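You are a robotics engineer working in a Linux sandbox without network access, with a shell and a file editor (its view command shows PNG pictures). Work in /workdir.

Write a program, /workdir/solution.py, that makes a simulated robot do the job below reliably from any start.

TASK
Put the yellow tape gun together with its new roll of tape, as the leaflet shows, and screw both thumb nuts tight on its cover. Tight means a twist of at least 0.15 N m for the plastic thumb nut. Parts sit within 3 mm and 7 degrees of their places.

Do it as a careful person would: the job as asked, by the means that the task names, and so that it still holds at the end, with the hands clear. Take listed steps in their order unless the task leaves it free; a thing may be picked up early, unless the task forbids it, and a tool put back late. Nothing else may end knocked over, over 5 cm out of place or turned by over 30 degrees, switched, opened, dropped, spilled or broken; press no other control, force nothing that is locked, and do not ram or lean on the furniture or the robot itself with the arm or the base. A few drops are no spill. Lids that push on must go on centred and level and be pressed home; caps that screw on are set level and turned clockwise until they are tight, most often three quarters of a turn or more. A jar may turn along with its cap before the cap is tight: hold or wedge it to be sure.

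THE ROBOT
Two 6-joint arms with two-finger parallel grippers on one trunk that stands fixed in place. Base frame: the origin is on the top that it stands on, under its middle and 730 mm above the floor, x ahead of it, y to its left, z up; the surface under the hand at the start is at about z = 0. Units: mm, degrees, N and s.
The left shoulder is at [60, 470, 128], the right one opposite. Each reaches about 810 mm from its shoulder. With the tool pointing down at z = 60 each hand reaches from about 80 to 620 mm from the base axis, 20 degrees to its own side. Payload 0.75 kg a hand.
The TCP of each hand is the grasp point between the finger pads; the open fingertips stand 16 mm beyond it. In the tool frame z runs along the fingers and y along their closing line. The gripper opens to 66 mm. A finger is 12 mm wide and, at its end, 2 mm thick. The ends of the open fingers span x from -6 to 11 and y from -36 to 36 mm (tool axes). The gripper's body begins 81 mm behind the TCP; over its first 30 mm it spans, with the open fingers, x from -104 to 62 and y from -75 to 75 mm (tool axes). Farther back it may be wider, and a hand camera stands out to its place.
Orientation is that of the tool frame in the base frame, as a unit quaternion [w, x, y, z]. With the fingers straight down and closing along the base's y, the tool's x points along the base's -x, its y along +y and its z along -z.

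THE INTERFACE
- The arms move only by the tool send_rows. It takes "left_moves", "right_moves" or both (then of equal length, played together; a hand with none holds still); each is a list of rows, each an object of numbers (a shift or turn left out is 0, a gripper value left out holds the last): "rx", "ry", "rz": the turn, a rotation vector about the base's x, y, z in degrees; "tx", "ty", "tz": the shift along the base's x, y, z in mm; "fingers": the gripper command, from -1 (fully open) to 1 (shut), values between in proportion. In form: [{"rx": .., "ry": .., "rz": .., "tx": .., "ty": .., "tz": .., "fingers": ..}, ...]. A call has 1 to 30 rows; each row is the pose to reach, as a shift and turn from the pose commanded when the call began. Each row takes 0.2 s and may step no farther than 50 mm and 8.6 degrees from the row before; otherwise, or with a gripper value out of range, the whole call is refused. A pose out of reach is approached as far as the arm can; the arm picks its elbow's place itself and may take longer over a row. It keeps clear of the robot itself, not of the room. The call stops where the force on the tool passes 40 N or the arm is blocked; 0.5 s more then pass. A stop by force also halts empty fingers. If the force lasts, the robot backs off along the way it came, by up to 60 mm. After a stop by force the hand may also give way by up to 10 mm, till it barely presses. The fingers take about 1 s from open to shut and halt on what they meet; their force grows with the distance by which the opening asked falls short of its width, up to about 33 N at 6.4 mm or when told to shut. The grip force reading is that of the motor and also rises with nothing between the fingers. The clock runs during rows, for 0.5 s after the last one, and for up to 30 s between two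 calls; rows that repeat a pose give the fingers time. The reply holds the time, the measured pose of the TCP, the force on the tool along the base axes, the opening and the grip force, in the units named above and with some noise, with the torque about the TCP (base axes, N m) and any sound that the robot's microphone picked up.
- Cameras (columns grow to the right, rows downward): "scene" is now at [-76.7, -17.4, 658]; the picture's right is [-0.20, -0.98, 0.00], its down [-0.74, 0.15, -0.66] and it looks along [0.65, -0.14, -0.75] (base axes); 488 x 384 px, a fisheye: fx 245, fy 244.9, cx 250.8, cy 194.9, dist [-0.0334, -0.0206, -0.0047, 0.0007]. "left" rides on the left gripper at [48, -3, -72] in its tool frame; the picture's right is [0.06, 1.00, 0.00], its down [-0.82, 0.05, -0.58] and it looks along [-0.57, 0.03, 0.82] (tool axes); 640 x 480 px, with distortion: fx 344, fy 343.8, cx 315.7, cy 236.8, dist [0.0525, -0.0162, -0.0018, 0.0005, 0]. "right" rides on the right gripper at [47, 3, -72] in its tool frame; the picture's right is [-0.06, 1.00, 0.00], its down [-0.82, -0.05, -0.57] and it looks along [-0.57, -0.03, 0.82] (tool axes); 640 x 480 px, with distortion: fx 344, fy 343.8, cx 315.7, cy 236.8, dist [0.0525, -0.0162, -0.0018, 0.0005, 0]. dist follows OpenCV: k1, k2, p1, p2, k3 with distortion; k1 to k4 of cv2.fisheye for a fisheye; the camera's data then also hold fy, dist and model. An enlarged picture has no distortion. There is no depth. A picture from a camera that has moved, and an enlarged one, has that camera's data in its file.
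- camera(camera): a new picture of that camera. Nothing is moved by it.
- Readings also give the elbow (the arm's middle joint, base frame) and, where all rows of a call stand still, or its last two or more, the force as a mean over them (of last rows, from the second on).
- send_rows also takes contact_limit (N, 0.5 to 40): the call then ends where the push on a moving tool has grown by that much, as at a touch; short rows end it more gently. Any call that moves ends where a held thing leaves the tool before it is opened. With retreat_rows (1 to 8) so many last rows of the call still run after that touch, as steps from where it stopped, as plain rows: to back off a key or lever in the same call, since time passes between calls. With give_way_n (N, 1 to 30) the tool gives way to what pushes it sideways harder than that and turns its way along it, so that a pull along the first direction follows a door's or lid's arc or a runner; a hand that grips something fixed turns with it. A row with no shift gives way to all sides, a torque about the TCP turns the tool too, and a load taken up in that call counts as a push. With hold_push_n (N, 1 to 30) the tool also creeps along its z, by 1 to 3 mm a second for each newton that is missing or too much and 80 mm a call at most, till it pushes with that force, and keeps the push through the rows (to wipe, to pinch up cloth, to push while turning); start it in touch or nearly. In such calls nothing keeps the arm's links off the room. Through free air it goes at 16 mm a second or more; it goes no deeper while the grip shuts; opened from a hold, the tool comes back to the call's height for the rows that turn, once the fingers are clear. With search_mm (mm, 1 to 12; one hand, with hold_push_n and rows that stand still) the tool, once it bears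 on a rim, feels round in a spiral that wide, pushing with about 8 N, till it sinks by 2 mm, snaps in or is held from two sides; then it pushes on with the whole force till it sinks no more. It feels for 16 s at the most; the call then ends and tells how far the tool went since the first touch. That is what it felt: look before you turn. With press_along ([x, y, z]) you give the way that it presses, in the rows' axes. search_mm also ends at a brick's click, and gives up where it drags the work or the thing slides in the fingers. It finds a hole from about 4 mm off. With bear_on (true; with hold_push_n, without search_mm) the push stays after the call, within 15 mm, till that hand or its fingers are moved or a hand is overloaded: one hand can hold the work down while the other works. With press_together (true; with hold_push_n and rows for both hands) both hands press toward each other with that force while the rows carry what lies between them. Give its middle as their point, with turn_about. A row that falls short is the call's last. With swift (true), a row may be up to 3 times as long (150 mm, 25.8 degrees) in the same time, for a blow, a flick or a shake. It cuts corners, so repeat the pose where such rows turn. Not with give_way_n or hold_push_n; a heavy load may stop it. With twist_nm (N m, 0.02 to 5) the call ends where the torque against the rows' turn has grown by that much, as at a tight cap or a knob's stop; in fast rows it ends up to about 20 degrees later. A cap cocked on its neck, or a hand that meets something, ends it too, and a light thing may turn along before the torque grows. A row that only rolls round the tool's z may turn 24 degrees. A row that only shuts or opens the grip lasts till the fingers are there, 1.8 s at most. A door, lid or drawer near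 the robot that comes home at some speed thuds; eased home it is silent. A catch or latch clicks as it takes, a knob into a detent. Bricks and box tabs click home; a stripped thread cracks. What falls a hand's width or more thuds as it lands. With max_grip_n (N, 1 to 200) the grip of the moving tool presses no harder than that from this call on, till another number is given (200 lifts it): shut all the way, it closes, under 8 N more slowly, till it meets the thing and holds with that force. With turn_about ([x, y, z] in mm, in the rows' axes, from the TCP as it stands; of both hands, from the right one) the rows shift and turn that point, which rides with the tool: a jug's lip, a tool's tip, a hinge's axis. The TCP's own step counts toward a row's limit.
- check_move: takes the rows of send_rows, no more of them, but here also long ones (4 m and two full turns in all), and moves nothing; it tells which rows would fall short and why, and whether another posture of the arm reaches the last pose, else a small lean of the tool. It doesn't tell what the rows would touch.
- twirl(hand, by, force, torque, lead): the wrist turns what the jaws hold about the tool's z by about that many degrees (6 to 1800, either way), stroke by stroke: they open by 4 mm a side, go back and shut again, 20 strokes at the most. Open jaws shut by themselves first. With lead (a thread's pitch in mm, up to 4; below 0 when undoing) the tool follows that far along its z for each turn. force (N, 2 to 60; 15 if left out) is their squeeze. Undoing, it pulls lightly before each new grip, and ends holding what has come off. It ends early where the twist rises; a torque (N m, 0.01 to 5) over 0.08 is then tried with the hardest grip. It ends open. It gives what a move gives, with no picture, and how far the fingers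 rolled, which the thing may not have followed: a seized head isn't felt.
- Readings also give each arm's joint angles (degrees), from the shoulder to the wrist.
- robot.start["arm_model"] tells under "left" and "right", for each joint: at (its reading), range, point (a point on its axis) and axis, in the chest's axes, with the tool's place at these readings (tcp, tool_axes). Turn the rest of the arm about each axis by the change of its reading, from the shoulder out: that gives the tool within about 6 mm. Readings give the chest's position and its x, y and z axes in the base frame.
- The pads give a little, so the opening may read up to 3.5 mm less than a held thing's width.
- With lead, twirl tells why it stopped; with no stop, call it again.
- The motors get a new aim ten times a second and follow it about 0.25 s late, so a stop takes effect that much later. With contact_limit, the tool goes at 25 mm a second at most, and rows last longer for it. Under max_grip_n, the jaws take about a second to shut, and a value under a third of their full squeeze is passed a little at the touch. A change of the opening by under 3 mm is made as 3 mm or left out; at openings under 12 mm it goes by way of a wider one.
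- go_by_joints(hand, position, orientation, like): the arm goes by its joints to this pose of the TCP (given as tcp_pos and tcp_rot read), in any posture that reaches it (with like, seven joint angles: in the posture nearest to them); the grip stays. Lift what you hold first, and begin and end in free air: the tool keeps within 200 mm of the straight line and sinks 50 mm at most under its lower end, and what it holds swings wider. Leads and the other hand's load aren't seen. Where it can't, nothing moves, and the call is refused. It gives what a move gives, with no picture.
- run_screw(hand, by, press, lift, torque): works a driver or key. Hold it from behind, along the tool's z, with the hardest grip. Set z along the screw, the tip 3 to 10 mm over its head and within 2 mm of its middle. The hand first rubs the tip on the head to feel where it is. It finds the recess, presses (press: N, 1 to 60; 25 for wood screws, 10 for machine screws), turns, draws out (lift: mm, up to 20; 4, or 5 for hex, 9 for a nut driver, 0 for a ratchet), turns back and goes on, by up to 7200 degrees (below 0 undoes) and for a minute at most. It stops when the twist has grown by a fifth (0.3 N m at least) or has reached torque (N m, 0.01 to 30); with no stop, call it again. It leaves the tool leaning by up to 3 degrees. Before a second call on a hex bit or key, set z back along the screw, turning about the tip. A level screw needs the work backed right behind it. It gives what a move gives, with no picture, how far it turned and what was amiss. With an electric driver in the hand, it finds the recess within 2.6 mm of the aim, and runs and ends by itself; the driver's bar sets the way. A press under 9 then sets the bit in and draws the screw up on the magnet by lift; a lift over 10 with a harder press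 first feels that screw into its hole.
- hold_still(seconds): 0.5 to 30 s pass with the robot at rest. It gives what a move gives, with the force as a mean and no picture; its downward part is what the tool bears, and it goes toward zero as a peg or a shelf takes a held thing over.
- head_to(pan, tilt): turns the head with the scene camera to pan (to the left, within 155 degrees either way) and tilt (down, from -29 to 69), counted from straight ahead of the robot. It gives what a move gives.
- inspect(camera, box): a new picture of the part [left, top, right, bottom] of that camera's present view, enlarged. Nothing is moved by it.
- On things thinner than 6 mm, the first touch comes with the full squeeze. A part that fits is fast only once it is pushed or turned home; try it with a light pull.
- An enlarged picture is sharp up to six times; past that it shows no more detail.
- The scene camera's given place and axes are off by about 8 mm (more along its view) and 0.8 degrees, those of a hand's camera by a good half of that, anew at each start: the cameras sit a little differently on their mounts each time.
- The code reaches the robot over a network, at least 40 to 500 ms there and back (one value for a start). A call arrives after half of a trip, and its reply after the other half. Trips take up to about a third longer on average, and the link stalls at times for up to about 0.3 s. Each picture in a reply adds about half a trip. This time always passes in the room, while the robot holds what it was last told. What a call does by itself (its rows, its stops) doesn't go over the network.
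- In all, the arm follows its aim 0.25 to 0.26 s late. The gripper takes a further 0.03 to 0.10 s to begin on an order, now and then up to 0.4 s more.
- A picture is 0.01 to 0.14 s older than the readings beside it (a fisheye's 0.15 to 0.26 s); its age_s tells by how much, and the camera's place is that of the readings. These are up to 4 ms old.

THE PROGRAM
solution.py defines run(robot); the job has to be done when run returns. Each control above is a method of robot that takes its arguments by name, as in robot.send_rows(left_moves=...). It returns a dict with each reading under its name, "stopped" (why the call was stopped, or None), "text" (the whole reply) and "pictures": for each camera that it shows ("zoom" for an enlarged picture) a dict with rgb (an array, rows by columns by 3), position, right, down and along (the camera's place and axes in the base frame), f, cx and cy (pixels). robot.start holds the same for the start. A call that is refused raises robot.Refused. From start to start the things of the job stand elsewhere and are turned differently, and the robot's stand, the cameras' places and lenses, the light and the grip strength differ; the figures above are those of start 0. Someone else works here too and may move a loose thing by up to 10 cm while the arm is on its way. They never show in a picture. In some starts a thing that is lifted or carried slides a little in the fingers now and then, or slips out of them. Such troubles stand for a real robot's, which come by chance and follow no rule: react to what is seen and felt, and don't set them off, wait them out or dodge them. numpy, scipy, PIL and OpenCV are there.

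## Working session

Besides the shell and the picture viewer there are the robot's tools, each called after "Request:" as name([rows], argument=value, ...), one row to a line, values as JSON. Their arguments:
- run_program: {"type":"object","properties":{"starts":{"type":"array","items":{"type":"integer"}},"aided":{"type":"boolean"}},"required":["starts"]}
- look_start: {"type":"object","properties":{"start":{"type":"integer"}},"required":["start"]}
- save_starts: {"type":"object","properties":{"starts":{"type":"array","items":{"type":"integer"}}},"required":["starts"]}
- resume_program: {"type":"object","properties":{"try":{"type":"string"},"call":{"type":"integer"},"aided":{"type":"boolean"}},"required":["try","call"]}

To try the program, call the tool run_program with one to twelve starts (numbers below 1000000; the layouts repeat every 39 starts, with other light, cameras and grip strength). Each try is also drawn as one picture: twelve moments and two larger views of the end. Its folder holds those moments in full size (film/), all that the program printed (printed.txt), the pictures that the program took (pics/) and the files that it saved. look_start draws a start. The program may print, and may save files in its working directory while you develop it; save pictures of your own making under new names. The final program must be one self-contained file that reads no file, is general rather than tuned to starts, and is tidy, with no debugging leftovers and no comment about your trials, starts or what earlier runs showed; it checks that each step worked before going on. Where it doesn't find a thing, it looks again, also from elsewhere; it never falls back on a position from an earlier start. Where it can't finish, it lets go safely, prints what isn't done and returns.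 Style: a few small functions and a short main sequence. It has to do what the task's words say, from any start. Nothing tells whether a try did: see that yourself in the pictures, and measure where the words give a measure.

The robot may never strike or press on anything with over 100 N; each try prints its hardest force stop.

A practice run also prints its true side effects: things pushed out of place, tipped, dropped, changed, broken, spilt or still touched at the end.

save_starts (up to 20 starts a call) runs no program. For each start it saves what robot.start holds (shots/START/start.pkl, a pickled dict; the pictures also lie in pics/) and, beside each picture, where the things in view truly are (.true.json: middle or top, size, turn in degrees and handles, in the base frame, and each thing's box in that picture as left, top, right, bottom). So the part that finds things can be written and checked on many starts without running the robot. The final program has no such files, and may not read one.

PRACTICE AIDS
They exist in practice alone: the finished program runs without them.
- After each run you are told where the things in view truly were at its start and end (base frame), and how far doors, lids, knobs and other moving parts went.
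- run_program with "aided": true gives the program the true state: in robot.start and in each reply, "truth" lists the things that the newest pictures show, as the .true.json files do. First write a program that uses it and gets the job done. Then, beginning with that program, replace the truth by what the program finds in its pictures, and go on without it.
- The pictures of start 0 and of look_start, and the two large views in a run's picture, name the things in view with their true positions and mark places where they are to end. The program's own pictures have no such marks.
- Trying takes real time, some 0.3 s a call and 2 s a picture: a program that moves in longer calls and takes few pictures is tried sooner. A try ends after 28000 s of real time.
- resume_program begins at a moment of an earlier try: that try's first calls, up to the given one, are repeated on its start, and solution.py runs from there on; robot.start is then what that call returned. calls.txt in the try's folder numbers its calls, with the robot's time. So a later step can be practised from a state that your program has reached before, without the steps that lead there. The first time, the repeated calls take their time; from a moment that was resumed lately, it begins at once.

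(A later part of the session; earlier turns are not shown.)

View /workdir/dev/v.png

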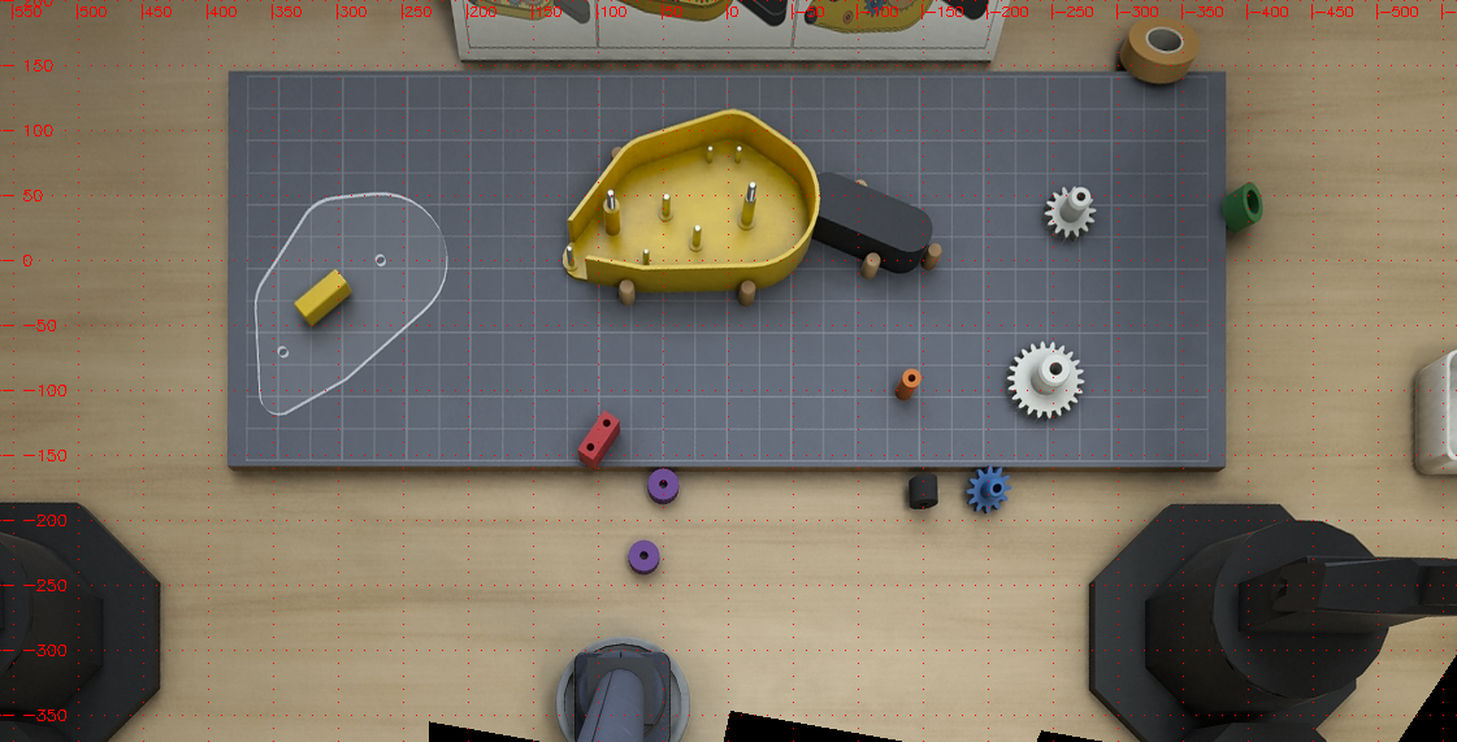

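```bash
cd /workdir; ls; wc -l src/*.py dev/*.py; cat src/10_base.py src/20_seeing.py
```

```text
dev
pics
runs
shots
solution.py
src
start0
   114 src/10_base.py
   173 src/20_seeing.py
    82 src/30_board.py
   163 src/35_parts.py
   190 src/40_robot.py
    19 dev/base.py
    28 dev/cal1.py
    40 dev/cal2.py
    36 dev/cal3.py
    29 dev/cal4.py
    25 dev/drv.py
     7 dev/fr1.py
     9 dev/fr2.py
    15 dev/fr3.py
     9 dev/fr4.py
    37 dev/geo1.py
    30 dev/geo2.py
    34 dev/geo3.py
     1 dev/geo4.py
    12 dev/lay.py
    42 dev/m1.py
    32 dev/m2.py
    30 dev/m3.py
    15 dev/mont.py
    27 dev/off.py
    16 dev/ortho.py
    20 dev/plot.py
    31 dev/rec.py
    11 dev/t1.py
    19 dev/t2.py
    24 dev/t3.py
   722 dev/tg.py
     9 dev/tiles.py
    12 dev/truths.py
    70 dev/vis0.py
  2133 total
"""Put the tape gun together as its leaflet shows.

The board's printed grid calibrates all three cameras and both arms. Every part is found by
fitting its edges in enlarged pictures, measured again in the fingers, and steered onto its pin.
Poses are 4x4 matrices in the board's frame, whose origin is on the table under the board's
middle; lengths are in mm and angles in degrees.
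"""
from dataclasses import dataclass
from itertools import product

import cv2
import numpy as np
from scipy.ndimage import gaussian_filter1d
from scipy.optimize import least_squares
from scipy.spatial.transform import Rotation


class Trouble(Exception):
    """A step did not work; it may be worth another try."""


# ---------------------------------------------------------------- geometry

X, Y, Z = np.eye(3)
DOWN = np.diag([-1.0, 1.0, -1.0, 1.0])


def shift(by):
    """The pose that shifts by a vector; like its fellows it also takes stacks."""
    by = np.asarray(by, float)
    pose = np.zeros(by.shape[:-1] + (4, 4)) + np.eye(4)
    pose[..., :3, 3] = by
    return pose


def turn(axis, angle=1.0):
    """The pose that turns about the origin by the rotation vector axis * angle."""
    vector = np.asarray(angle, float)[..., None] * axis
    pose = shift(0 * vector)
    matrix = Rotation.from_rotvec(vector.reshape(-1, 3), degrees=True).as_matrix()
    pose[..., :3, :3] = matrix.reshape(vector.shape + (3,))
    return pose


def nudge(pose, step):
    """The pose shifted by step[:3] and turned on the spot by step[3:]."""
    moved = turn(step[..., 3:]) @ pose
    moved[..., :3, 3] = pose[..., :3, 3] + step[..., :3]
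    return moved


def gap(start, goal):
    """The step that nudges start into goal."""
    rotation = Rotation.from_matrix(goal[..., :3, :3] @ np.swapaxes(start[..., :3, :3], -1, -2))
    return np.concatenate([goal[..., :3, 3] - start[..., :3, 3], rotation.as_rotvec(degrees=True)], -1)


def rotate(pose, vectors):
    return vectors @ np.swapaxes(pose[..., :3, :3], -1, -2)


def apply(pose, points):
    offset = pose[..., :3, 3]
    return rotate(pose, points) + (offset if np.ndim(points) == 1 else offset[..., None, :])


def inverse(pose):
    return np.linalg.inv(pose)


def length(vectors):
    return np.linalg.norm(vectors, axis=-1)


def unit(vectors):
    return vectors / (length(vectors)[..., None] + 1e-9)


def dot(a, b):
    return np.einsum("...i,...i->...", a, b)


def angle_between(a, b):
    return np.degrees(np.arccos(np.clip(dot(a, b), -1, 1)))


def heading(vector):
    return np.degrees(np.arctan2(vector[..., 1], vector[..., 0]))


def wrap(value, period=360.0):
    return (value + period / 2) % period - period / 2


def at_height(points, z):
    return np.c_[points, np.full(len(points), float(z))]


def ring(radius, z, middle=(0, 0)):
    angles = np.linspace(0, 2 * np.pi, round(13 + 3 * radius))
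    radius /= np.cos(angles[1] / 2)
    return at_height(radius * np.c_[np.cos(angles), np.sin(angles)] + middle, z)


def along(corners, spacing):
    """Points spread along a chain of corners, and the chain's direction at each."""
    points, directions = [], []
    for a, b in zip(corners[:-1], corners[1:]):
        count = max(1, round(length(b - a) / spacing))
        points += [a + (b - a) * (i + 0.5) / count for i in range(count)]
        directions += [unit(b - a)] * count
    return np.array(points), np.array(directions)


# ---------------------------------------------------------------- seeing

class Picture:
    """An undistorted picture and the pose of the camera that took it."""

    def __init__(self, shot, pose):
        self.rgb, self.pose = np.asarray(shot["rgb"], np.float32), pose
        self.focal, self.middle = shot["f"], np.array([shot["cx"], shot["cy"]])
        self.clear = np.pad(np.ones(np.subtract(self.rgb.shape[:2], 6), np.uint8), 3)

    @property
    def eye(self):
        return self.pose[:3, 3]

    def pixels(self, points):
        seen = (points - self.eye) @ self.pose[:3, :3]
        return seen[..., :2] / np.maximum(seen[..., 2:], 1) * self.focal + self.middle

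    def rays(self, pixels):
        return unit((pixels - self.middle) / self.focal @ self.pose[:3, :2].T + self.pose[:3, 2])

    def sample(self, points, image=None):
        """The picture's colours, or the values of an image of its size, at points in space."""
        image = self.rgb if image is None else image
        pixels = self.pixels(points).astype(np.float32).reshape(-1, 2)
        rows = np.resize(pixels, (len(pixels) // 1024 + 1, 1024, 2))
        values = cv2.remap(image, rows, None, cv2.INTER_LINEAR, borderMode=cv2.BORDER_REPLICATE)
        return values.reshape((-1,) + image.shape[2:])[:len(pixels)].reshape(points.shape[:-1] + image.shape[2:])

    def shows(self, points):
        return self.sample(points, self.clear) > 0

    def hide(self, corners):
        """Leave out what a convex thing covers."""
        hull = cv2.convexHull(self.pixels(corners).clip(-9999, 9999).astype(np.int32))
        cv2.fillConvexPoly(self.clear, hull, 0)
        cv2.polylines(self.clear, [hull], True, 0, 7)


class Camera:
    """A camera whose pose is known."""

    def __init__(self, robot, name):
        self.robot, self.name, self.lens = robot, name, robot.start["pictures"][name]

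    def raw_pixels(self, points):
        seen = apply(inverse(self.camera_pose), points)
        flat = seen[:, :2] / np.maximum(seen[:, 2:], 1)
        if self.lens["model"] == "fisheye":
            angle = np.arctan(length(flat))
            flat = unit(flat) * (angle * np.polyval([*self.lens["dist"][::-1], 1], angle ** 2))[:, None]
        return flat * self.lens["f"] + [self.lens["cx"], self.lens["cy"]]

    def look(self, centre=None, radius=0):
        """An enlarged picture of a ball in space, or else of the whole view."""
        size = np.array(self.lens["rgb"].shape[1::-1], float)
        low, high = np.zeros(2), size
        if centre is not None:
            pixels = self.raw_pixels(centre + radius * unit(np.array(list(product((-1, 0, 1), repeat=3)))))
            low = pixels.min(0).clip(0, size - 30)
            high = pixels.max(0).clip(low + 30, size)
        reply = self.robot.inspect(camera=self.name, box=[*low.tolist(), *high.tolist()])
        return Picture(reply["pictures"]["zoom"], self.camera_pose)


def given_pose(shot):
    """A camera's pose in the base frame, as the robot believes it."""
    pose = shift(shot["position"])
    pose[:3, :3] = Rotation.from_matrix(np.c_[shot["right"], shot["down"], shot["along"]]).as_matrix()
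    return pose


class Outline:
    """Edges at which the colour changes, given as chains of corners."""
    width, smear = 0.0, (-2, 0, 2)

    def __init__(self, chains, spacing):
        self.points, self.tangents = map(np.concatenate, zip(*(along(chain, spacing) for chain in chains)))

    def edges(self, eye):
        """The edges' points that an eye sees, and the edges' direction at each."""
        return self.points, self.tangents

    def strength(self, profiles, spacing):
        """How plain an edge is at each place of the colour profiles."""
        return 5 * length(gaussian_filter1d(profiles, 2, axis=1, order=1)) / (length(profiles.mean(1))[:, None] + 40)


class Lines(Outline):
    """Bright lines of some width at the most."""
    smear = (-6, -3, 0, 3, 6)

    def __init__(self, chains, spacing, width):
        super().__init__(chains, spacing)
        self.width = width

    def strength(self, profiles, spacing):
        light = gaussian_filter1d(np.log(profiles.mean(2) + 12), max(1.2, 0.22 * self.width / spacing), axis=1)
        before, after = (np.roll(light, side * max(4, round(self.width / spacing)), 1) for side in (1, -1))
        strength = light - (before + after) / 2
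        return strength * (abs(before - after) < 1.2 * strength)


def trace(shape, pose, picture, reach):
    """Seek a shape's edges near where they should be.

    Gives the shape's points that were found, the plane of sight in which each was found, and
    the number of points that were sought.
    """
    points, tangents = shape.edges(apply(inverse(pose), picture.eye))
    shown = picture.shows(apply(pose, points))
    if not shown.any():
        return np.zeros((0, 3)), np.zeros((0, 4)), 0
    points, places, tangents = points[shown], apply(pose, points[shown]), rotate(pose, tangents[shown])
    across = unit(np.cross(tangents, places - picture.eye))
    spacing = 0.5 * np.median((places - picture.eye) @ picture.pose[:3, 2]) / picture.focal
    count, margin = max(3, round(reach / spacing)), max(6, round(1.4 * shape.width / spacing))
    offsets = np.arange(-count - margin, count + margin + 1) * spacing
    strips = places[:, None] + offsets[:, None] * across[:, None]
    profiles = np.mean([picture.sample(strips + k * spacing * tangents[:, None]) for k in shape.smear], 0)
    strength = shape.strength(profiles, spacing)[:, margin - 1:1 - margin]
    before, here, after = strength[:, :-2], strength[:, 1:-1], strength[:, 2:]
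    offsets = offsets[margin:-margin]
    peaks = here * (here > before) * (here >= after)
    best = np.arange(len(points)), (peaks / (1 + 2 * (offsets / offsets[0]) ** 2)).argmax(1)
    bend = np.minimum(before[best] - 2 * here[best] + after[best], -1e-9)
    found = places + (offsets[best[1]] + spacing * (before[best] - after[best]) / (2 * bend))[:, None] * across
    normals = unit(np.cross(tangents, found - picture.eye))
    plain = peaks[best] > 0.035
    return points[plain], np.c_[normals, -normals @ picture.eye][plain], len(points)


@dataclass
class Match:
    pose: np.ndarray
    share: float          # of the edge points sought, those found in their place
    count: int            # their number
    firmness: np.ndarray  # inverse covariance of the pose


def fit(shape, pose, pictures, doubt, reaches):
    """Move a shape onto its edges in the pictures; doubt is how far off its pose may be at first."""
    prior, belief = pose, np.diag(np.asarray(doubt, float) ** -2)
    for reach in reaches:
        points, planes, sought = zip(*(trace(shape, pose, picture, reach) for picture in pictures))
        points, planes = np.concatenate(points), np.concatenate(planes)
        for scale in np.geomspace(reach, reach / 4, 6):
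            places = apply(pose, points)
            miss = dot(planes[:, :3], places) + planes[:, 3]
            slope = np.c_[planes[:, :3], np.radians(np.cross(places - pose[:3, 3], planes[:, :3]))]
            weighted = slope.T / (scale + miss ** 2 / scale) ** 2
            firmness = weighted @ slope + belief
            pose = nudge(pose, -np.linalg.solve(firmness, weighted @ miss + belief @ gap(prior, pose)))
    count = int((abs(miss) < scale).sum())
    return Match(pose, count / max(sum(sought), 12), count, firmness)


def best_of(matches):
    return max(matches, key=lambda match: match.share)


def tint(rgb):
    """Colours as red against green, blue against green, and lightness, all as logarithms."""
    red, green, blue = np.moveaxis(np.log(rgb + 8), -1, 0)
    return np.stack([red - green, blue - green, (red + green + blue) / 3], -1)


def ground(centre, radius, spacing):
    """A level square of points."""
    steps = np.arange(-(radius // spacing), radius // spacing + 1) * spacing
    return centre + steps[:, None, None] * X + steps[None, :, None] * Y
```

```bash
cd /workdir; cat src/30_board.py src/35_parts.py
```

```text
# ---------------------------------------------------------------- the board and the gun's body

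BOARD_HALF, BOARD_TOP = np.array([155.0, 390.0]), 11.0
GRID_X = np.arange(-150, 151, 25) + [0.12, -0.07, 0.11, -0.11, 0.07, -0.17, 0.01, 0.15, -0.08, -0.32, 0.2, -0.02, 0.14]
GRID_Y = np.arange(-375, 376, 25) + [
    0.12, 0.09, -0.27, 0.12, -0.07, 0.11, 0.05, 0.08, -0.28, 0.12, -0.01, 0.1, -0.03, 0.09, -0.22, 0.12,
    0.05, 0.09, -0.17, 0.07, -0.21, 0.04, 0.0, 0.37, -0.41, -0.09, 0.11, 0.21, -0.12, 0.19, -0.6]
RIM_TOP, WALL = 37.0, 3.26
RIM = np.array([
    [-10.78, 108.54], [-18.93, 65.37], [-16.78, -20.9], [-13.22, -34.11], [-8.13, -43.64], [-1.59, -51.63],
    [7.01, -58.63], [19.21, -64.68], [34.25, -66.87], [45.37, -65.78], [55.05, -62.81], [64.03, -57.99],
    [71.95, -51.49], [78.41, -43.6], [96.32, -17.37], [99.19, -11.49], [100.62, -6.29], [101.17, -0.34],
    [100.39, 6.27], [80.46, 69.12], [76.95, 75.71], [70.98, 82.49], [18.58, 122.09]])
BODY_MIDDLE = np.array([38.0, 25.0, 25.0])
REEL_STUD, NOSE_STUD, IDLER_PIN, WINDING_PIN = (35.18, -14.67), (29.19, 89.34), (16.98, 24.48), (40.4, 47.98)
GUIDE_PIN, NOSE_PIN, GUARD_PINS = (-0.8, 63.34), (1.19, 121.34), ((82.15, -7.66), (82.15, 14.33))


def inset(chain, by):
    """A level chain of corners moved to its left."""
    forward = unit(np.diff(chain, axis=0))
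    return chain + by * np.cross(Z, unit(np.r_[forward, forward[-1:]] + np.r_[forward[:1], forward]))


GRID = Lines([at_height([[x, GRID_Y[0]], [x, GRID_Y[-1]]], BOARD_TOP) for x in GRID_X]
             + [at_height([[GRID_X[0], y], [GRID_X[-1], y]], BOARD_TOP) for y in GRID_Y], 12.5, width=1.5)
BODY = Outline([at_height(RIM, RIM_TOP), inset(at_height(RIM, RIM_TOP), WALL)], 3.0)


def spot_body(picture, radius, headings):
    """The board's rough pose, from the yellow patch that the body makes."""
    points = ground(BODY_MIDDLE, radius, 3.0)
    colour = tint(picture.sample(points))
    yellow = (-colour[..., 1] - 2 * abs(colour[..., 0] - 0.15)).clip(0, 0.7) * picture.shows(points)
    finds = []
    for angle in headings:
        outline = rotate(turn(Z, angle), at_height([*RIM, [8, 133], [-9, 131]], 0) - BODY_MIDDLE)[:, 1::-1] / 3.0 + 42
        stamp = cv2.fillPoly(np.zeros((85, 85), np.float32), [outline.round().astype(np.int32)], 1.0)
        _, score, _, (column, row) = cv2.minMaxLoc(cv2.matchTemplate(yellow, stamp, cv2.TM_CCOEFF))
        finds.append((score, shift(points[row + 42, column + 42]) @ turn(Z, angle) @ shift(-BODY_MIDDLE)))
    return max(finds, key=lambda find: find[0])[1]


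def square_up(picture):
    """Turn a picture's pose till the straight lines in it run along the grid."""
    grey = cv2.equalizeHist(picture.rgb.mean(2).astype(np.uint8))
    ends = cv2.createLineSegmentDetector().detect(grey)[0].reshape(-1, 2, 2)
    ends = ends[length(ends[:, 0] - ends[:, 1]) > 15]
    normals = unit(np.cross(picture.rays(ends[:, 0]), picture.rays(ends[:, 1])))
    turns = np.array(list(product(range(-9, 10), range(-9, 10), range(-15, 16))))
    miss = abs(turn(turns)[:, :2, :3] @ normals.T).min(1)
    score = np.exp(-(miss / 0.015) ** 2) @ length(ends[:, 0] - ends[:, 1]).clip(0, 50)
    picture.pose = nudge(picture.pose, np.r_[0, 0, 0, turns[score.argmax()]])


def anchor(pictures, reaches):
    """Correct the common pose of some pictures by the grid. The match is that of the camera."""
    match = fit(GRID, np.eye(4), pictures, [30, 30, 30, 3, 3, 3], reaches)
    for picture in pictures:
        picture.pose = inverse(match.pose) @ picture.pose
    lever = np.eye(6)
    lever[:3, 3:] = np.radians(np.cross(np.eye(3), pictures[0].eye))
    return Match(pictures[0].pose, match.share, match.count, lever.T @ match.firmness @ lever)


def find_body(picture, guess, reaches=(3, 1.5, 1)):
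    return fit(BODY, guess, [picture], [2, 2, 0.3, 0.05, 0.05, 0.5], reaches)


def register(picture):
    """Correct a picture's rough pose by the grid, whose squares the gun's body tells apart."""
    square_up(picture)
    rough, matches = inverse(spot_body(picture, 270, [0])) @ picture.pose, []
    for x, y in product((-6.25, 6.25), repeat=2):
        picture.pose = shift([x, y, 0]) @ rough
        matches.append(anchor([picture], (10, 5, 2)))
    picture.pose = best_of(matches).pose
    body = best_of(find_body(picture, shift([x, y, 0]), (2.5,)) for x, y in product(range(-50, 51, 25), repeat=2))
    picture.pose = shift(-25 * (body.pose[:3, 3] / 25).round()) @ picture.pose
    return body.share > 0.6


# ---------------------------------------------------------------- the parts

@dataclass
class Block:
    """An upright cylinder, given by its radius, or box, given by its two half widths."""
    half: tuple
    low: float
    high: float
    middle: tuple = (0.0, 0.0)

    @property
    def round(self):
        return len(self.half) == 1

    def distance(self, points):
        flat = points[..., :2] - self.middle
        beside = length(flat) - self.half[0] if self.round else (abs(flat) - self.half).max(-1)
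        return np.maximum(beside, np.maximum(self.low - points[..., 2], points[..., 2] - self.high))

    def chains(self):
        if self.round:
            return [ring(self.half[0], z, self.middle) for z in (self.low, self.high)]
        corners = np.array([[1, 1], [-1, 1], [-1, -1], [1, -1], [1, 1]]) * self.half + self.middle
        rims = at_height(corners, self.low), at_height(corners, self.high)
        return [*rims, *np.stack(rims, 1)[:4]]


class Part(Outline):
    """A part, in a frame at the middle of its underside.

    grip is the block that the fingers take; seat is the part's place in the gun's body; entry is how
    high over the seat it meets its pin; period is the turn that leaves it alike, None if any does.
    """

    def __init__(self, name, colour, grip, chains, seat, entry, period=None, blocks=()):
        super().__init__(grip.chains() + chains, 1.5)
        self.name, self.colour, self.grip, self.blocks = name, np.array(colour), grip, [grip, *blocks]
        self.seat, self.entry, self.period = shift(seat), entry, period
        self.bulk = np.concatenate([along(chain, 5)[0] for block in self.blocks for chain in block.chains()])
        self.middle = self.bulk[:, 2].max() / 2 * Z
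        self.radius = length(self.bulk - self.middle).max()

    def distance(self, points):
        return np.min([block.distance(points) for block in self.blocks], 0)

    def edges(self, eye):
        points, tangents, radius = self.points, self.tangents, self.grip.half[0]
        if self.grip.round and length(eye[:2]) > radius:
            aside = np.degrees(np.arccos(radius / length(eye[:2])))
            flank = radius * X + np.arange(self.grip.low + 1, self.grip.high, 1.5)[:, None] * Z
            flanks = rotate(turn(Z, heading(eye) + np.array([aside, -aside])), flank).reshape(-1, 3)
            points, tangents = np.r_[points, flanks], np.r_[tangents, 0 * flanks + Z]
        sight = points + np.geomspace(1.5, 40, 9)[:, None, None] * unit(eye - points)
        seen = self.distance(sight).min(0) > -0.1
        return points[seen], tangents[seen]

    def spins(self):
        """Enough turns about its axis to tell how the part lies."""
        return np.linspace(0, self.period, max(3, round(self.period / 10)), endpoint=False) if self.period else [0]

    def refine(self, pose, picture):
        return fit(self, pose, [picture], [3, 3, 3, 5, 5, 5], (1.6, 1.2, 1.0, 1.0))


class Gear(Part):
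    """A toothed disc with a tall hub. One tooth points along x."""

    def __init__(self, name, colour, teeth, hub, bore, seat, entry):
        pitch = 1.25 * teeth
        flank = np.array([[pitch - 3.25, -1.95, 6], [pitch, -1.68, 6], [pitch + 2.3, -0.65, 6]])
        outline = rotate(turn(Z, np.arange(teeth) * 360 / teeth), np.r_[flank, flank[::-1] * [1, -1, 1]]).reshape(-1, 3)
        super().__init__(name, colour, Block((hub,), 6, 19), [outline, ring(hub - 1.4, 21), ring(bore, 21)],
                         seat, entry, 360 / teeth, [Block((pitch + 2.3,), 0, 6), Block((hub - 1.4,), 0, 21)])


class Cover(Part):
    """The clear plate. It is found by its handle and measured by its bright rim and holes."""

    def __init__(self, name, colour, seat, entry):
        nose = [[12.4, 126], [8.2, 127.8], [0.7, 127.8], [-4.1, 124.8], [-8.3, 118.8]]
        chains = [at_height([*RIM[1:-1], *nose, RIM[1]], 1.5), ring(3.75, 1.5, REEL_STUD), ring(3.75, 1.5, NOSE_STUD)]
        self.rim = Lines([chain - [*seat[:2], 0] for chain in chains], 2.5, width=2.6)
        super().__init__(name, colour, Block((7, 21), 3, 16), [], seat, entry, 180, [Block((60, 97.5), 0, 3, (6, -9))])
        self.bulk = self.rim.points[::4] * [1, 1, 0]
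        self.radius = length(self.bulk).max()

    def refine(self, pose, picture):
        pose = fit(self, pose, [picture], [3, 3, 1, 0.3, 0.3, 5], (1.6, 1.2)).pose
        return best_of(fit(self.rim, pose @ turn(Z, angle), [picture], [1, 1, 1, 1, 1, 2], (5, 3, 1.6, 1.6))
                       for angle in (0, 180))


def tube(name, colour, radius, bore, height, seat, entry):
    return Part(name, colour, Block((radius,), 0, height), Block((bore,), 0, height).chains(), seat, entry)


WHITE, PURPLE = (0.0, -0.1, 0.7), (0.4, 0.6, -0.2)
LARGE_GEAR = Gear("large gear", WHITE, 22, 12.0, 4.8, (*REEL_STUD, 15), 34)
IDLER = Gear("idler gear", (-0.7, 0.4, -0.4), 12, 7.0, 3.3, (*IDLER_PIN, 15), 16)
SMALL_GEAR = Gear("small gear", WHITE, 14, 8.5, 3.3, (*WINDING_PIN, 15), 16)
SPOOL = tube("take-up spool", (-0.6, -0.6, -0.3), 14.45, 8.85, 14.3, (*WINDING_PIN, 21), 15)
TAPE = tube("tape roll", (0.3, -0.6, 0.2), 27.0, 12.5, 12.5, (*REEL_STUD, 21), 15)
NOSE_ROLLER = tube("nose roller", (0.0, -0.1, -0.8), 10.55, 2.82, 19.0, (*NOSE_PIN, 15), 16)
GUIDE_ROLLER = tube("guide roller", (0.6, -0.8, 0.0), 7.0, 2.82, 19.0, (*GUIDE_PIN, 15), 16)
GUARD = Part("reel guard", (1.0, -0.1, -0.1), Block((7, 18), 0, 18),
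             [ring(2.95, z, (0, y)) for z in (0, 18) for y in (-11, 11)], (*np.mean(GUARD_PINS, 0), 14), 11, 180)
COVER = Cover("cover", (0.2, -1.0, 0.2), (35.2, 39.4, RIM_TOP), 12)
NUTS = [tube("thumb nut", PURPLE, 12.0, 3.3, 10.0, (*stud, RIM_TOP + 3), 9) for stud in (REEL_STUD, NOSE_STUD)]
PARTS = [LARGE_GEAR, IDLER, SMALL_GEAR, SPOOL, TAPE, NOSE_ROLLER, GUIDE_ROLLER, GUARD, COVER, *NUTS]
BOARD = Block(tuple(BOARD_HALF), 0, BOARD_TOP)


def edge_field(picture, cell):
    """For each cell of so many pixels, the way that an edge runs there, as a complex number at twice its angle."""
    light = np.log(cv2.resize(picture.rgb, None, fx=1 / cell, fy=1 / cell, interpolation=cv2.INTER_AREA) + 15)
    field = ((cv2.Sobel(light, -1, 0, 1) - 1j * cv2.Sobel(light, -1, 1, 0)) ** 2).sum(2)
    field *= cv2.resize(picture.clear, field.shape[::-1], interpolation=cv2.INTER_NEAREST) / (abs(field) + 0.2)
    return cv2.GaussianBlur(field.real, (0, 0), 0.7) + 1j * cv2.GaussianBlur(field.imag, (0, 0), 0.7)


def locate(part, picture, guesses, reach):
    """Slide each guessed pose across the picture, and refine those whose edges agree best."""
    depth = (apply(guesses[0], part.middle) - picture.eye) @ picture.pose[:3, 2]
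    cell = max(1.0, 0.6 * picture.focal / depth)
    count = round(reach * picture.focal / depth / cell)
    field = np.pad(edge_field(picture, cell), 2 * count + 1)
    slides = np.array([slide for slide in product(range(-count, count + 1), repeat=2) if np.hypot(*slide) <= count])
    strides, finds = [1, field.shape[1]], []
    for guess in guesses:
        points, tangents = part.edges(apply(inverse(guess), picture.eye))
        pixels, ahead = (picture.pixels(apply(guess, points + step * tangents)) for step in (0, 0.1))
        cells = ((pixels + 0.5) // cell + 2 * count + 1).clip(count, np.array(field.shape[::-1]) - count - 1)
        values = field.ravel()[(cells.astype(int) @ strides)[:, None] + slides @ strides]
        scores = (((unit(ahead - pixels) @ [1, -1j]) ** 2).astype(np.complex64) @ values).real / len(points)
        slide = picture.pose[:3, :2] @ slides[scores.argmax()] * cell / picture.focal
        finds.append((scores.max(), shift(slide * ((apply(guess, part.middle) - picture.eye) @ picture.pose[:3, 2])) @ guess))
    finds.sort(key=lambda find: -find[0])
    return best_of(part.refine(pose, picture) for _, pose in finds[:4])


def height_over_ground(points):
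    return np.minimum(points[..., 2], BOARD.distance(points))


def set_down(part, pose, way=-Z):
    """The pose moved along a way till the part rests on the board or the table."""
    poses = shift(np.arange(-50, 90, 0.5)[:, None] * way) @ pose
    return poses[(height_over_ground(apply(poses, part.bulk)).min(1) < 0.25).argmax()]


def attitudes(part, place):
    """The poses in which a part may lie at a place: upright, leaning on the board's edge, or toppled."""
    beyond = abs(place[:2]) - BOARD_HALF
    away = heading(np.sign(place) * np.eye(3)[beyond.argmax()])
    leans = [(0, 0)]
    if abs(beyond.max()) < part.radius + 10 and part is not COVER:
        leans += product((10, 17, 24, 32, 40), away + np.array([-30, 0, 30] if beyond.min() > -40 else [0]))
    poses = [turn(rotate(turn(Z, way), Y), tilt) @ turn(Z, spin) for (tilt, way), spin in product(leans, part.spins())]
    if part in (NOSE_ROLLER, GUIDE_ROLLER, GUARD):
        poses += [turn(Z, away + way) @ turn(Y, 90) for way in range(-90, 90, 10)]
    return shift(place) @ np.array(poses) @ shift(-part.middle)
```

```bash
cd /workdir; cat src/40_robot.py; cat dev/drv.py dev/off.py dev/build.sh; cat solution.py
```

```text
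# ---------------------------------------------------------------- the robot

class Head(Camera):
    """The scene camera. It finds the board, and so tells where the robot's base stands."""

    def __init__(self, robot):
        super().__init__(robot, "scene")
        for pan, tilt in ((-10, 60), (-25, 50), (10, 50)):
            robot.head_to(pan=pan, tilt=tilt)
            robot.hold_still(seconds=0.5)
            self.camera_pose = given = given_pose(robot.camera(camera="scene")["pictures"]["scene"])
            self.camera_pose = shift(-350 * X) @ given
            self.camera_pose = inverse(spot_body(self.look(BODY_MIDDLE, 380), 450, range(0, 360, 3))) @ self.camera_pose
            picture = self.look(BODY_MIDDLE, 150)
            if register(picture):
                self.camera_pose = picture.pose
                self.camera_pose = anchor([picture, self.look(250 * Y, 170), self.look(-250 * Y, 170)], (6, 3, 1.5)).pose
                found = self.camera_pose @ inverse(given)
                self.base = turn(Z, heading(found[:3, 0])) @ shift(-inverse(found)[:3, 3] * [1, 1, 0])
                return
        raise Trouble("the gun's body on its board is not in sight")


AXES = (Z, Y, Y, Z, Y, Z)
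UPPER_ARM, FOREARM, HAND = np.array([60.0, 0, 300]), 300.0, 199.7
LINKS = (0 * Z, UPPER_ARM, FOREARM * Z, 0 * Z, 0 * Z, HAND * Z)
JOINT_LOW, JOINT_HIGH = np.array([[-110, -45, 24, -70, 15, -150], [110, 64, 165, 70, 120, 150]])
PARKED = np.array([0.0, -15, 100, 0, 95, 0])
FINGER_HULLS = (np.array([[-1.5, 0, 16], [8.6, 0, 16], [8.6, 1.6, 16], [-30, 8, -64], [20, 27, -40], [26, 5, -30]]),
                np.array([[21, 7, -40], [21, 90, -40], [-30, 8, -64], [-30, 90, -64]]))
WIDE_OPEN = 66.0


def forward(joints):
    """The tool's pose as seen from the shoulder."""
    pose = np.eye(4)
    for axis, link, angle in zip(AXES, LINKS, np.moveaxis(joints, -1, 0)):
        pose = pose @ turn(axis, angle) @ shift(link)
    return pose


def backward(pose):
    """The joint angles, elbow up, that give a tool pose as seen from the shoulder."""
    wrist = pose[..., :3, 3] - HAND * pose[..., :3, 2]
    span, upper, crank = length(wrist), length(UPPER_ARM), angle_between(unit(UPPER_ARM), Z)
    at_shoulder, at_wrist = (np.degrees(np.arccos(np.clip((a * a + span ** 2 - b * b) / (2 * a * span), -1, 1)))
                             for a, b in ((upper, FOREARM), (FOREARM, upper)))
    waist, lift, elbow = heading(wrist), angle_between(unit(wrist), Z) - at_shoulder - crank, at_shoulder + at_wrist + crank
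    rest = turn(Y, -lift - elbow) @ turn(Z, -waist) @ pose
    return np.stack([waist, lift, elbow, heading(rest[..., :3, 2]), angle_between(rest[..., :3, 2], Z),
                     heading(rest[..., 2, :2] * [-1, 1])], -1)


def friction(joints):
    """For each joint, by how much the command must lead to bear the arm's weight, and to overcome its friction."""
    reach = length(forward(joints)[..., :2, 3])[..., None]
    return (np.array([0, 0.275, -0.35, 0, 0, 0]) - reach * [0, 0.0032, 0.00021, 0, 0, 0],
            np.array([0.2, 0.434, 0.53, 0.22, 0.3, 0.3]) + reach * [0, 0.00134, 0, 0, 0, 0])


class Arm(Camera):
    """An arm with its camera. Pictures of the grid teach it where its readings truly put it."""

    # How far off the stand, the camera's mount, the joints' zeros and the joints' scales may be.
    DOUBT = np.array([[25, 25, 10, 1, 1, 2], [4, 4, 4, 0.4, 0.4, 0.4], [1, 1, 1, 3, 3, 3], [0.002] * 6])

    def __init__(self, robot, name):
        super().__init__(robot, name)
        self.side = 1 if name == "left" else -1
        self.shoulder, self.base = shift([60, 470 * self.side, 128]), np.eye(4)
        self.errors, self.sightings = np.zeros((4, 6)), []
        self.read(robot.start)
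        self.mount = inverse(self.shoulder @ forward(self.joints)) @ given_pose(self.lens)
        self.park()

    def read(self, reply):
        pose = shift(reply[self.name + "_tcp_pos"])
        pose[:3, :3] = Rotation.from_quat(np.roll(reply[self.name + "_tcp_rot"], -1)).as_matrix()
        self.joints, self.opening = backward(inverse(self.shoulder) @ pose), reply[self.name + "_opening"]
        return reply

    def tool_at(self, joints, errors=None):
        stand, _, zeros, scales = self.errors if errors is None else errors
        return nudge(self.base @ self.shoulder, stand) @ forward(joints * (1 + scales) + zeros)

    def joints_for(self, pose):
        stand, _, zeros, scales = self.errors
        return (backward(inverse(nudge(self.base @ self.shoulder, stand)) @ pose) - zeros) / (1 + scales)

    @property
    def pose(self):
        return self.tool_at(self.joints)

    @property
    def camera_pose(self):
        return self.pose @ nudge(self.mount, self.errors[1])

    def leeway(self, poses):
        """How many degrees the joints stay within their ranges; below zero is out of reach."""
        joints = self.joints_for(poses)
        return np.minimum(joints - JOINT_LOW, JOINT_HIGH - joints).min(-1)

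    def look(self, centre=None, radius=0):
        picture = super().look(centre, radius)
        for hull, side in product(FINGER_HULLS, (1, -1)):
            picture.hide(apply(self.pose, (hull + self.opening / 2 * Y) * [1, side, 1]))
        return picture

    def learn(self, picture, reaches=(4, 1.5, 0.8)):
        """Refine the arm's errors by a picture of the grid, if it shows enough of that."""
        match = anchor([picture], reaches)
        if match.count < 25:
            return False
        spread = np.linalg.inv(match.firmness) + np.diag([0.1, 0.1, 0.1, 0.04, 0.04, 0.04]) ** 2
        self.sightings.append((self.joints, match.pose, np.linalg.inv(np.linalg.cholesky(spread))))
        joints, poses, weights = map(np.array, zip(*self.sightings))

        def misses(scaled):
            errors = scaled.reshape(4, 6) * self.DOUBT
            miss = gap(self.tool_at(joints, errors) @ nudge(self.mount, errors[1]), poses)
            return np.r_[(weights @ miss[..., None]).ravel(), scaled]

        loss = "cauchy" if len(self.sightings) > 8 else "linear"
        result = least_squares(misses, (self.errors / self.DOUBT).ravel(), loss=loss, f_scale=3, max_nfev=12)
        self.errors = result.x.reshape(4, 6) * self.DOUBT
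        return True

    def jump(self, joints):
        """Go through free air by an absolute command, which the relative rows then count from."""
        self.commanded = self.shoulder @ forward(joints + friction(joints)[0])
        orientation = np.roll(Rotation.from_matrix(self.commanded[:3, :3]).as_quat(), 1)
        self.read(self.robot.go_by_joints(hand=self.name, position=self.commanded[:3, 3].tolist(),
                                          orientation=orientation.tolist()))

    def park(self):
        self.jump(PARKED)

    def send(self, commands, **options):
        """Command a series of joint angles."""
        for poses in np.array_split(self.shoulder @ forward(np.array(commands)), len(commands) // 25 + 1):
            rows = [dict(zip(("tx", "ty", "tz", "rx", "ry", "rz"), row)) for row in gap(self.commanded, poses).tolist()]
            self.commanded = poses[-1]
            reply = self.read(self.robot.send_rows(**{self.name + "_moves": rows}, **options))
            if reply["stopped"]:
                raise Trouble(f"the {self.name} arm was stopped: {reply['stopped']}")

    def move(self, goal, pace=40.0):
        """Move the tool straight to a pose, by at most pace mm a row, leading each joint by its friction."""
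        start, end = self.pose, self.joints_for(goal)
        turned = length(gap(*(forward(np.linspace(self.joints, end, 11)[cut]) for cut in np.s_[:-1, 1:]))[:, 3:]).max() * 10
        count = int(1.5 * max(length(gap(start, goal)[:3]) / pace, turned / 6.5)) + 2
        done = np.linspace(0, 1, count + 1)[:, None]
        done = done * done * (3 - 2 * done)
        poses = self.tool_at(self.joints + done * (end - self.joints))
        poses[:, :3, 3] = start[:3, 3] + done * (goal - start)[:3, 3]
        path = self.joints_for(poses)
        sag, grip = friction(path)
        way = np.sign(np.gradient(path, axis=0)) * (np.ptp(path, axis=0) > 0.03)
        commands = path + sag + grip * way
        self.send([*commands, commands[-1], commands[-1], end + sag[-1]])

    def fingers(self, opening, **options):
        rows = [{"fingers": float(np.clip(1 - 2 * opening / WIDE_OPEN, -1, 1))}] * 2
        self.read(self.robot.send_rows(**{self.name + "_moves": rows}, **options))

    def outward(self, point):
        """The heading from the shoulder to a point."""
        return heading(point - (self.base @ self.shoulder)[:3, 3])

    def calibrate(self, base):
        """Look at the gun's body to tell the grid's squares apart, then at the grid from all sides."""
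        self.base = base
        self.fingers(WIDE_OPEN)
        for distance in (190, 230, 150):
            self.move(shift(BODY_MIDDLE) @ turn(Z, self.outward(BODY_MIDDLE)) @ turn(Y, -20) @ DOWN @ shift([100, 0, -distance]))
            picture = self.look()
            if register(picture) and self.learn(picture):
                break
        else:
            raise Trouble(f"the {self.name} hand's camera does not find the gun's body")
        spots = np.array([[-75, y * self.side, 115] for y in range(-50, 310, 10)])
        spot = spots[abs(length(spots - (base @ self.shoulder)[:3, 3]) - 440).argmin()]
        for roll, tip, lean in ((0, -15, 0), (25, 0, 0), (70, 15, -15), (110, 0, 0), (20, 0, 20), (-40, 15, 0), (-100, -10, 10)):
            pose = shift(spot) @ turn(Z, self.outward(spot)) @ turn([lean, tip, 0]) @ turn(Z, roll * self.side) @ DOWN
            self.move(pose)
            picture = self.look()
            square_up(picture)
            self.learn(picture, (10, 5, 2, 0.8))


"""development helpers round the program"""
import sys,time; sys.path.insert(0,'/workdir/dev')
import tg; from tg import *; from rec import Rec
np.set_printoptions(precision=2,suppress=True,linewidth=200)
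LOG=None
def log(*a):
    global LOG
    if LOG is None: LOG=open('log.txt','w')
    print(*a,file=LOG,flush=True)
def hook(robot):
    robot=Rec(robot)
    mv=Arm.move
    def move(s,goal,*a,**k):
        mv(s,goal,*a,**k); log(robot.n,s.name,'move',goal[:3,3].round(0),'err',gap(goal,s.pose),'dq',s.joints-s.joints_for(goal))
    Arm.move=move
    ln=Arm.learn
    def learn(s,p,*a,**k):
        before=s.camera_pose; t=time.process_time(); ok=ln(s,p,*a,**k)
        log(robot.n,s.name,'learn',ok,'pred',gap(before,p.pose),'res',gap(s.camera_pose,p.pose),'mount',s.errors[1],round(time.process_time()-t,2)); return ok
    Arm.learn=learn
    lk=Camera.look
    def look(s,*a,**k):
        p=lk(s,*a,**k); p.n=robot.n; robot.note('look',pose=p.pose,name=s.name,tool=getattr(s,'pose',None),opening=getattr(s,'opening',None)); return p
    Camera.look=look
    return robot
"""offline helpers"""
import sys,time,pickle,glob; sys.path.insert(0,'/workdir/dev')
import tg; from tg import *; from rec import load; from mont import mont
np.set_printoptions(precision=2,suppress=True,linewidth=200)
class Lazy:
    def __init__(s,n,shot,note,truth): s.n=n; s.shot=shot; s.truth=truth; s.__dict__.update(note)
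    def get(s):
        p=Picture(dict(s.shot,rgb=cv2.imread(s.shot['file'])[...,::-1]),s.pose); p.n=s.n; p.name=s.name; p.tool=s.tool
        if s.tool is not None:
            for hull, side in product(FINGER_HULLS, (1, -1)): p.hide(apply(s.tool, (hull + s.opening / 2 * Y) * [1, side, 1]))
        return p
def looks(d):
    out=[]; tag=None
    for e in load(d):
        if e[1]=='inspect': shot=e[3]['pictures']['zoom']; truth=e[3].get('truth')
        elif e[1]=='note' and e[2]=='look': out.append(Lazy(e[0],shot,e[3],truth)); out[-1].tag=tag; out[-1].notes={}
        elif e[1]=='note' and e[2]=='tag': tag=e[3]['what']
        elif e[1]=='note' and out: out[-1].notes[e[2]]=e[3]
    return out
def draw(p,items=(),gamma=1,scale=1):
    im=np.ascontiguousarray((255*(p.rgb/255)**gamma).astype('u1'))
    if scale!=1: im=cv2.resize(im,None,fx=scale,fy=scale,interpolation=cv2.INTER_CUBIC)
    for k,(shape,pose) in enumerate(items):
        P=apply(pose,shape.edges(apply(inverse(pose),p.eye))[0]); P=P[p.shows(P)] if len(P) else P
        for u in (p.pixels(P)+.5)*scale-.5: cv2.circle(im,tuple((u*16).astype(int)),14,[(255,0,0),(0,255,0),(0,80,255),(255,0,255)][k%4],-1,cv2.LINE_AA,4)
    return im
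def show(ims,cols=3,scale=1): mont(ims,'/workdir/dev/v.png',cols,scale)
#!/bin/bash
cat /workdir/src/*.py > /workdir/dev/tg.py
import sys; sys.path.insert(0,'/workdir/dev')
from drv import *
def run(robot):
    robot=hook(robot)
    arms=[Arm(robot,n) for n in('left','right')]
    head=Head(robot)
    truth=robot.camera(camera='scene')['truth']; robot.note('tag',what=dict(name='tiles',truth=truth))
    for x,y in product((-200,70),(-390,-130,130,390)): head.look(np.array([x,y,10.]),160)
    B=np.array([t for t in truth if 'board' in t['name']][0]['centre'])*[1,1,0]
    for t in truth:
        if any(k in t['name'] for k in('gear','roll','spool','guard','cover','nut')):
            robot.note('tag',what=dict(t,B=B)); head.look(t['centre']-B,125 if 'cover' in t['name'] else 60)
```

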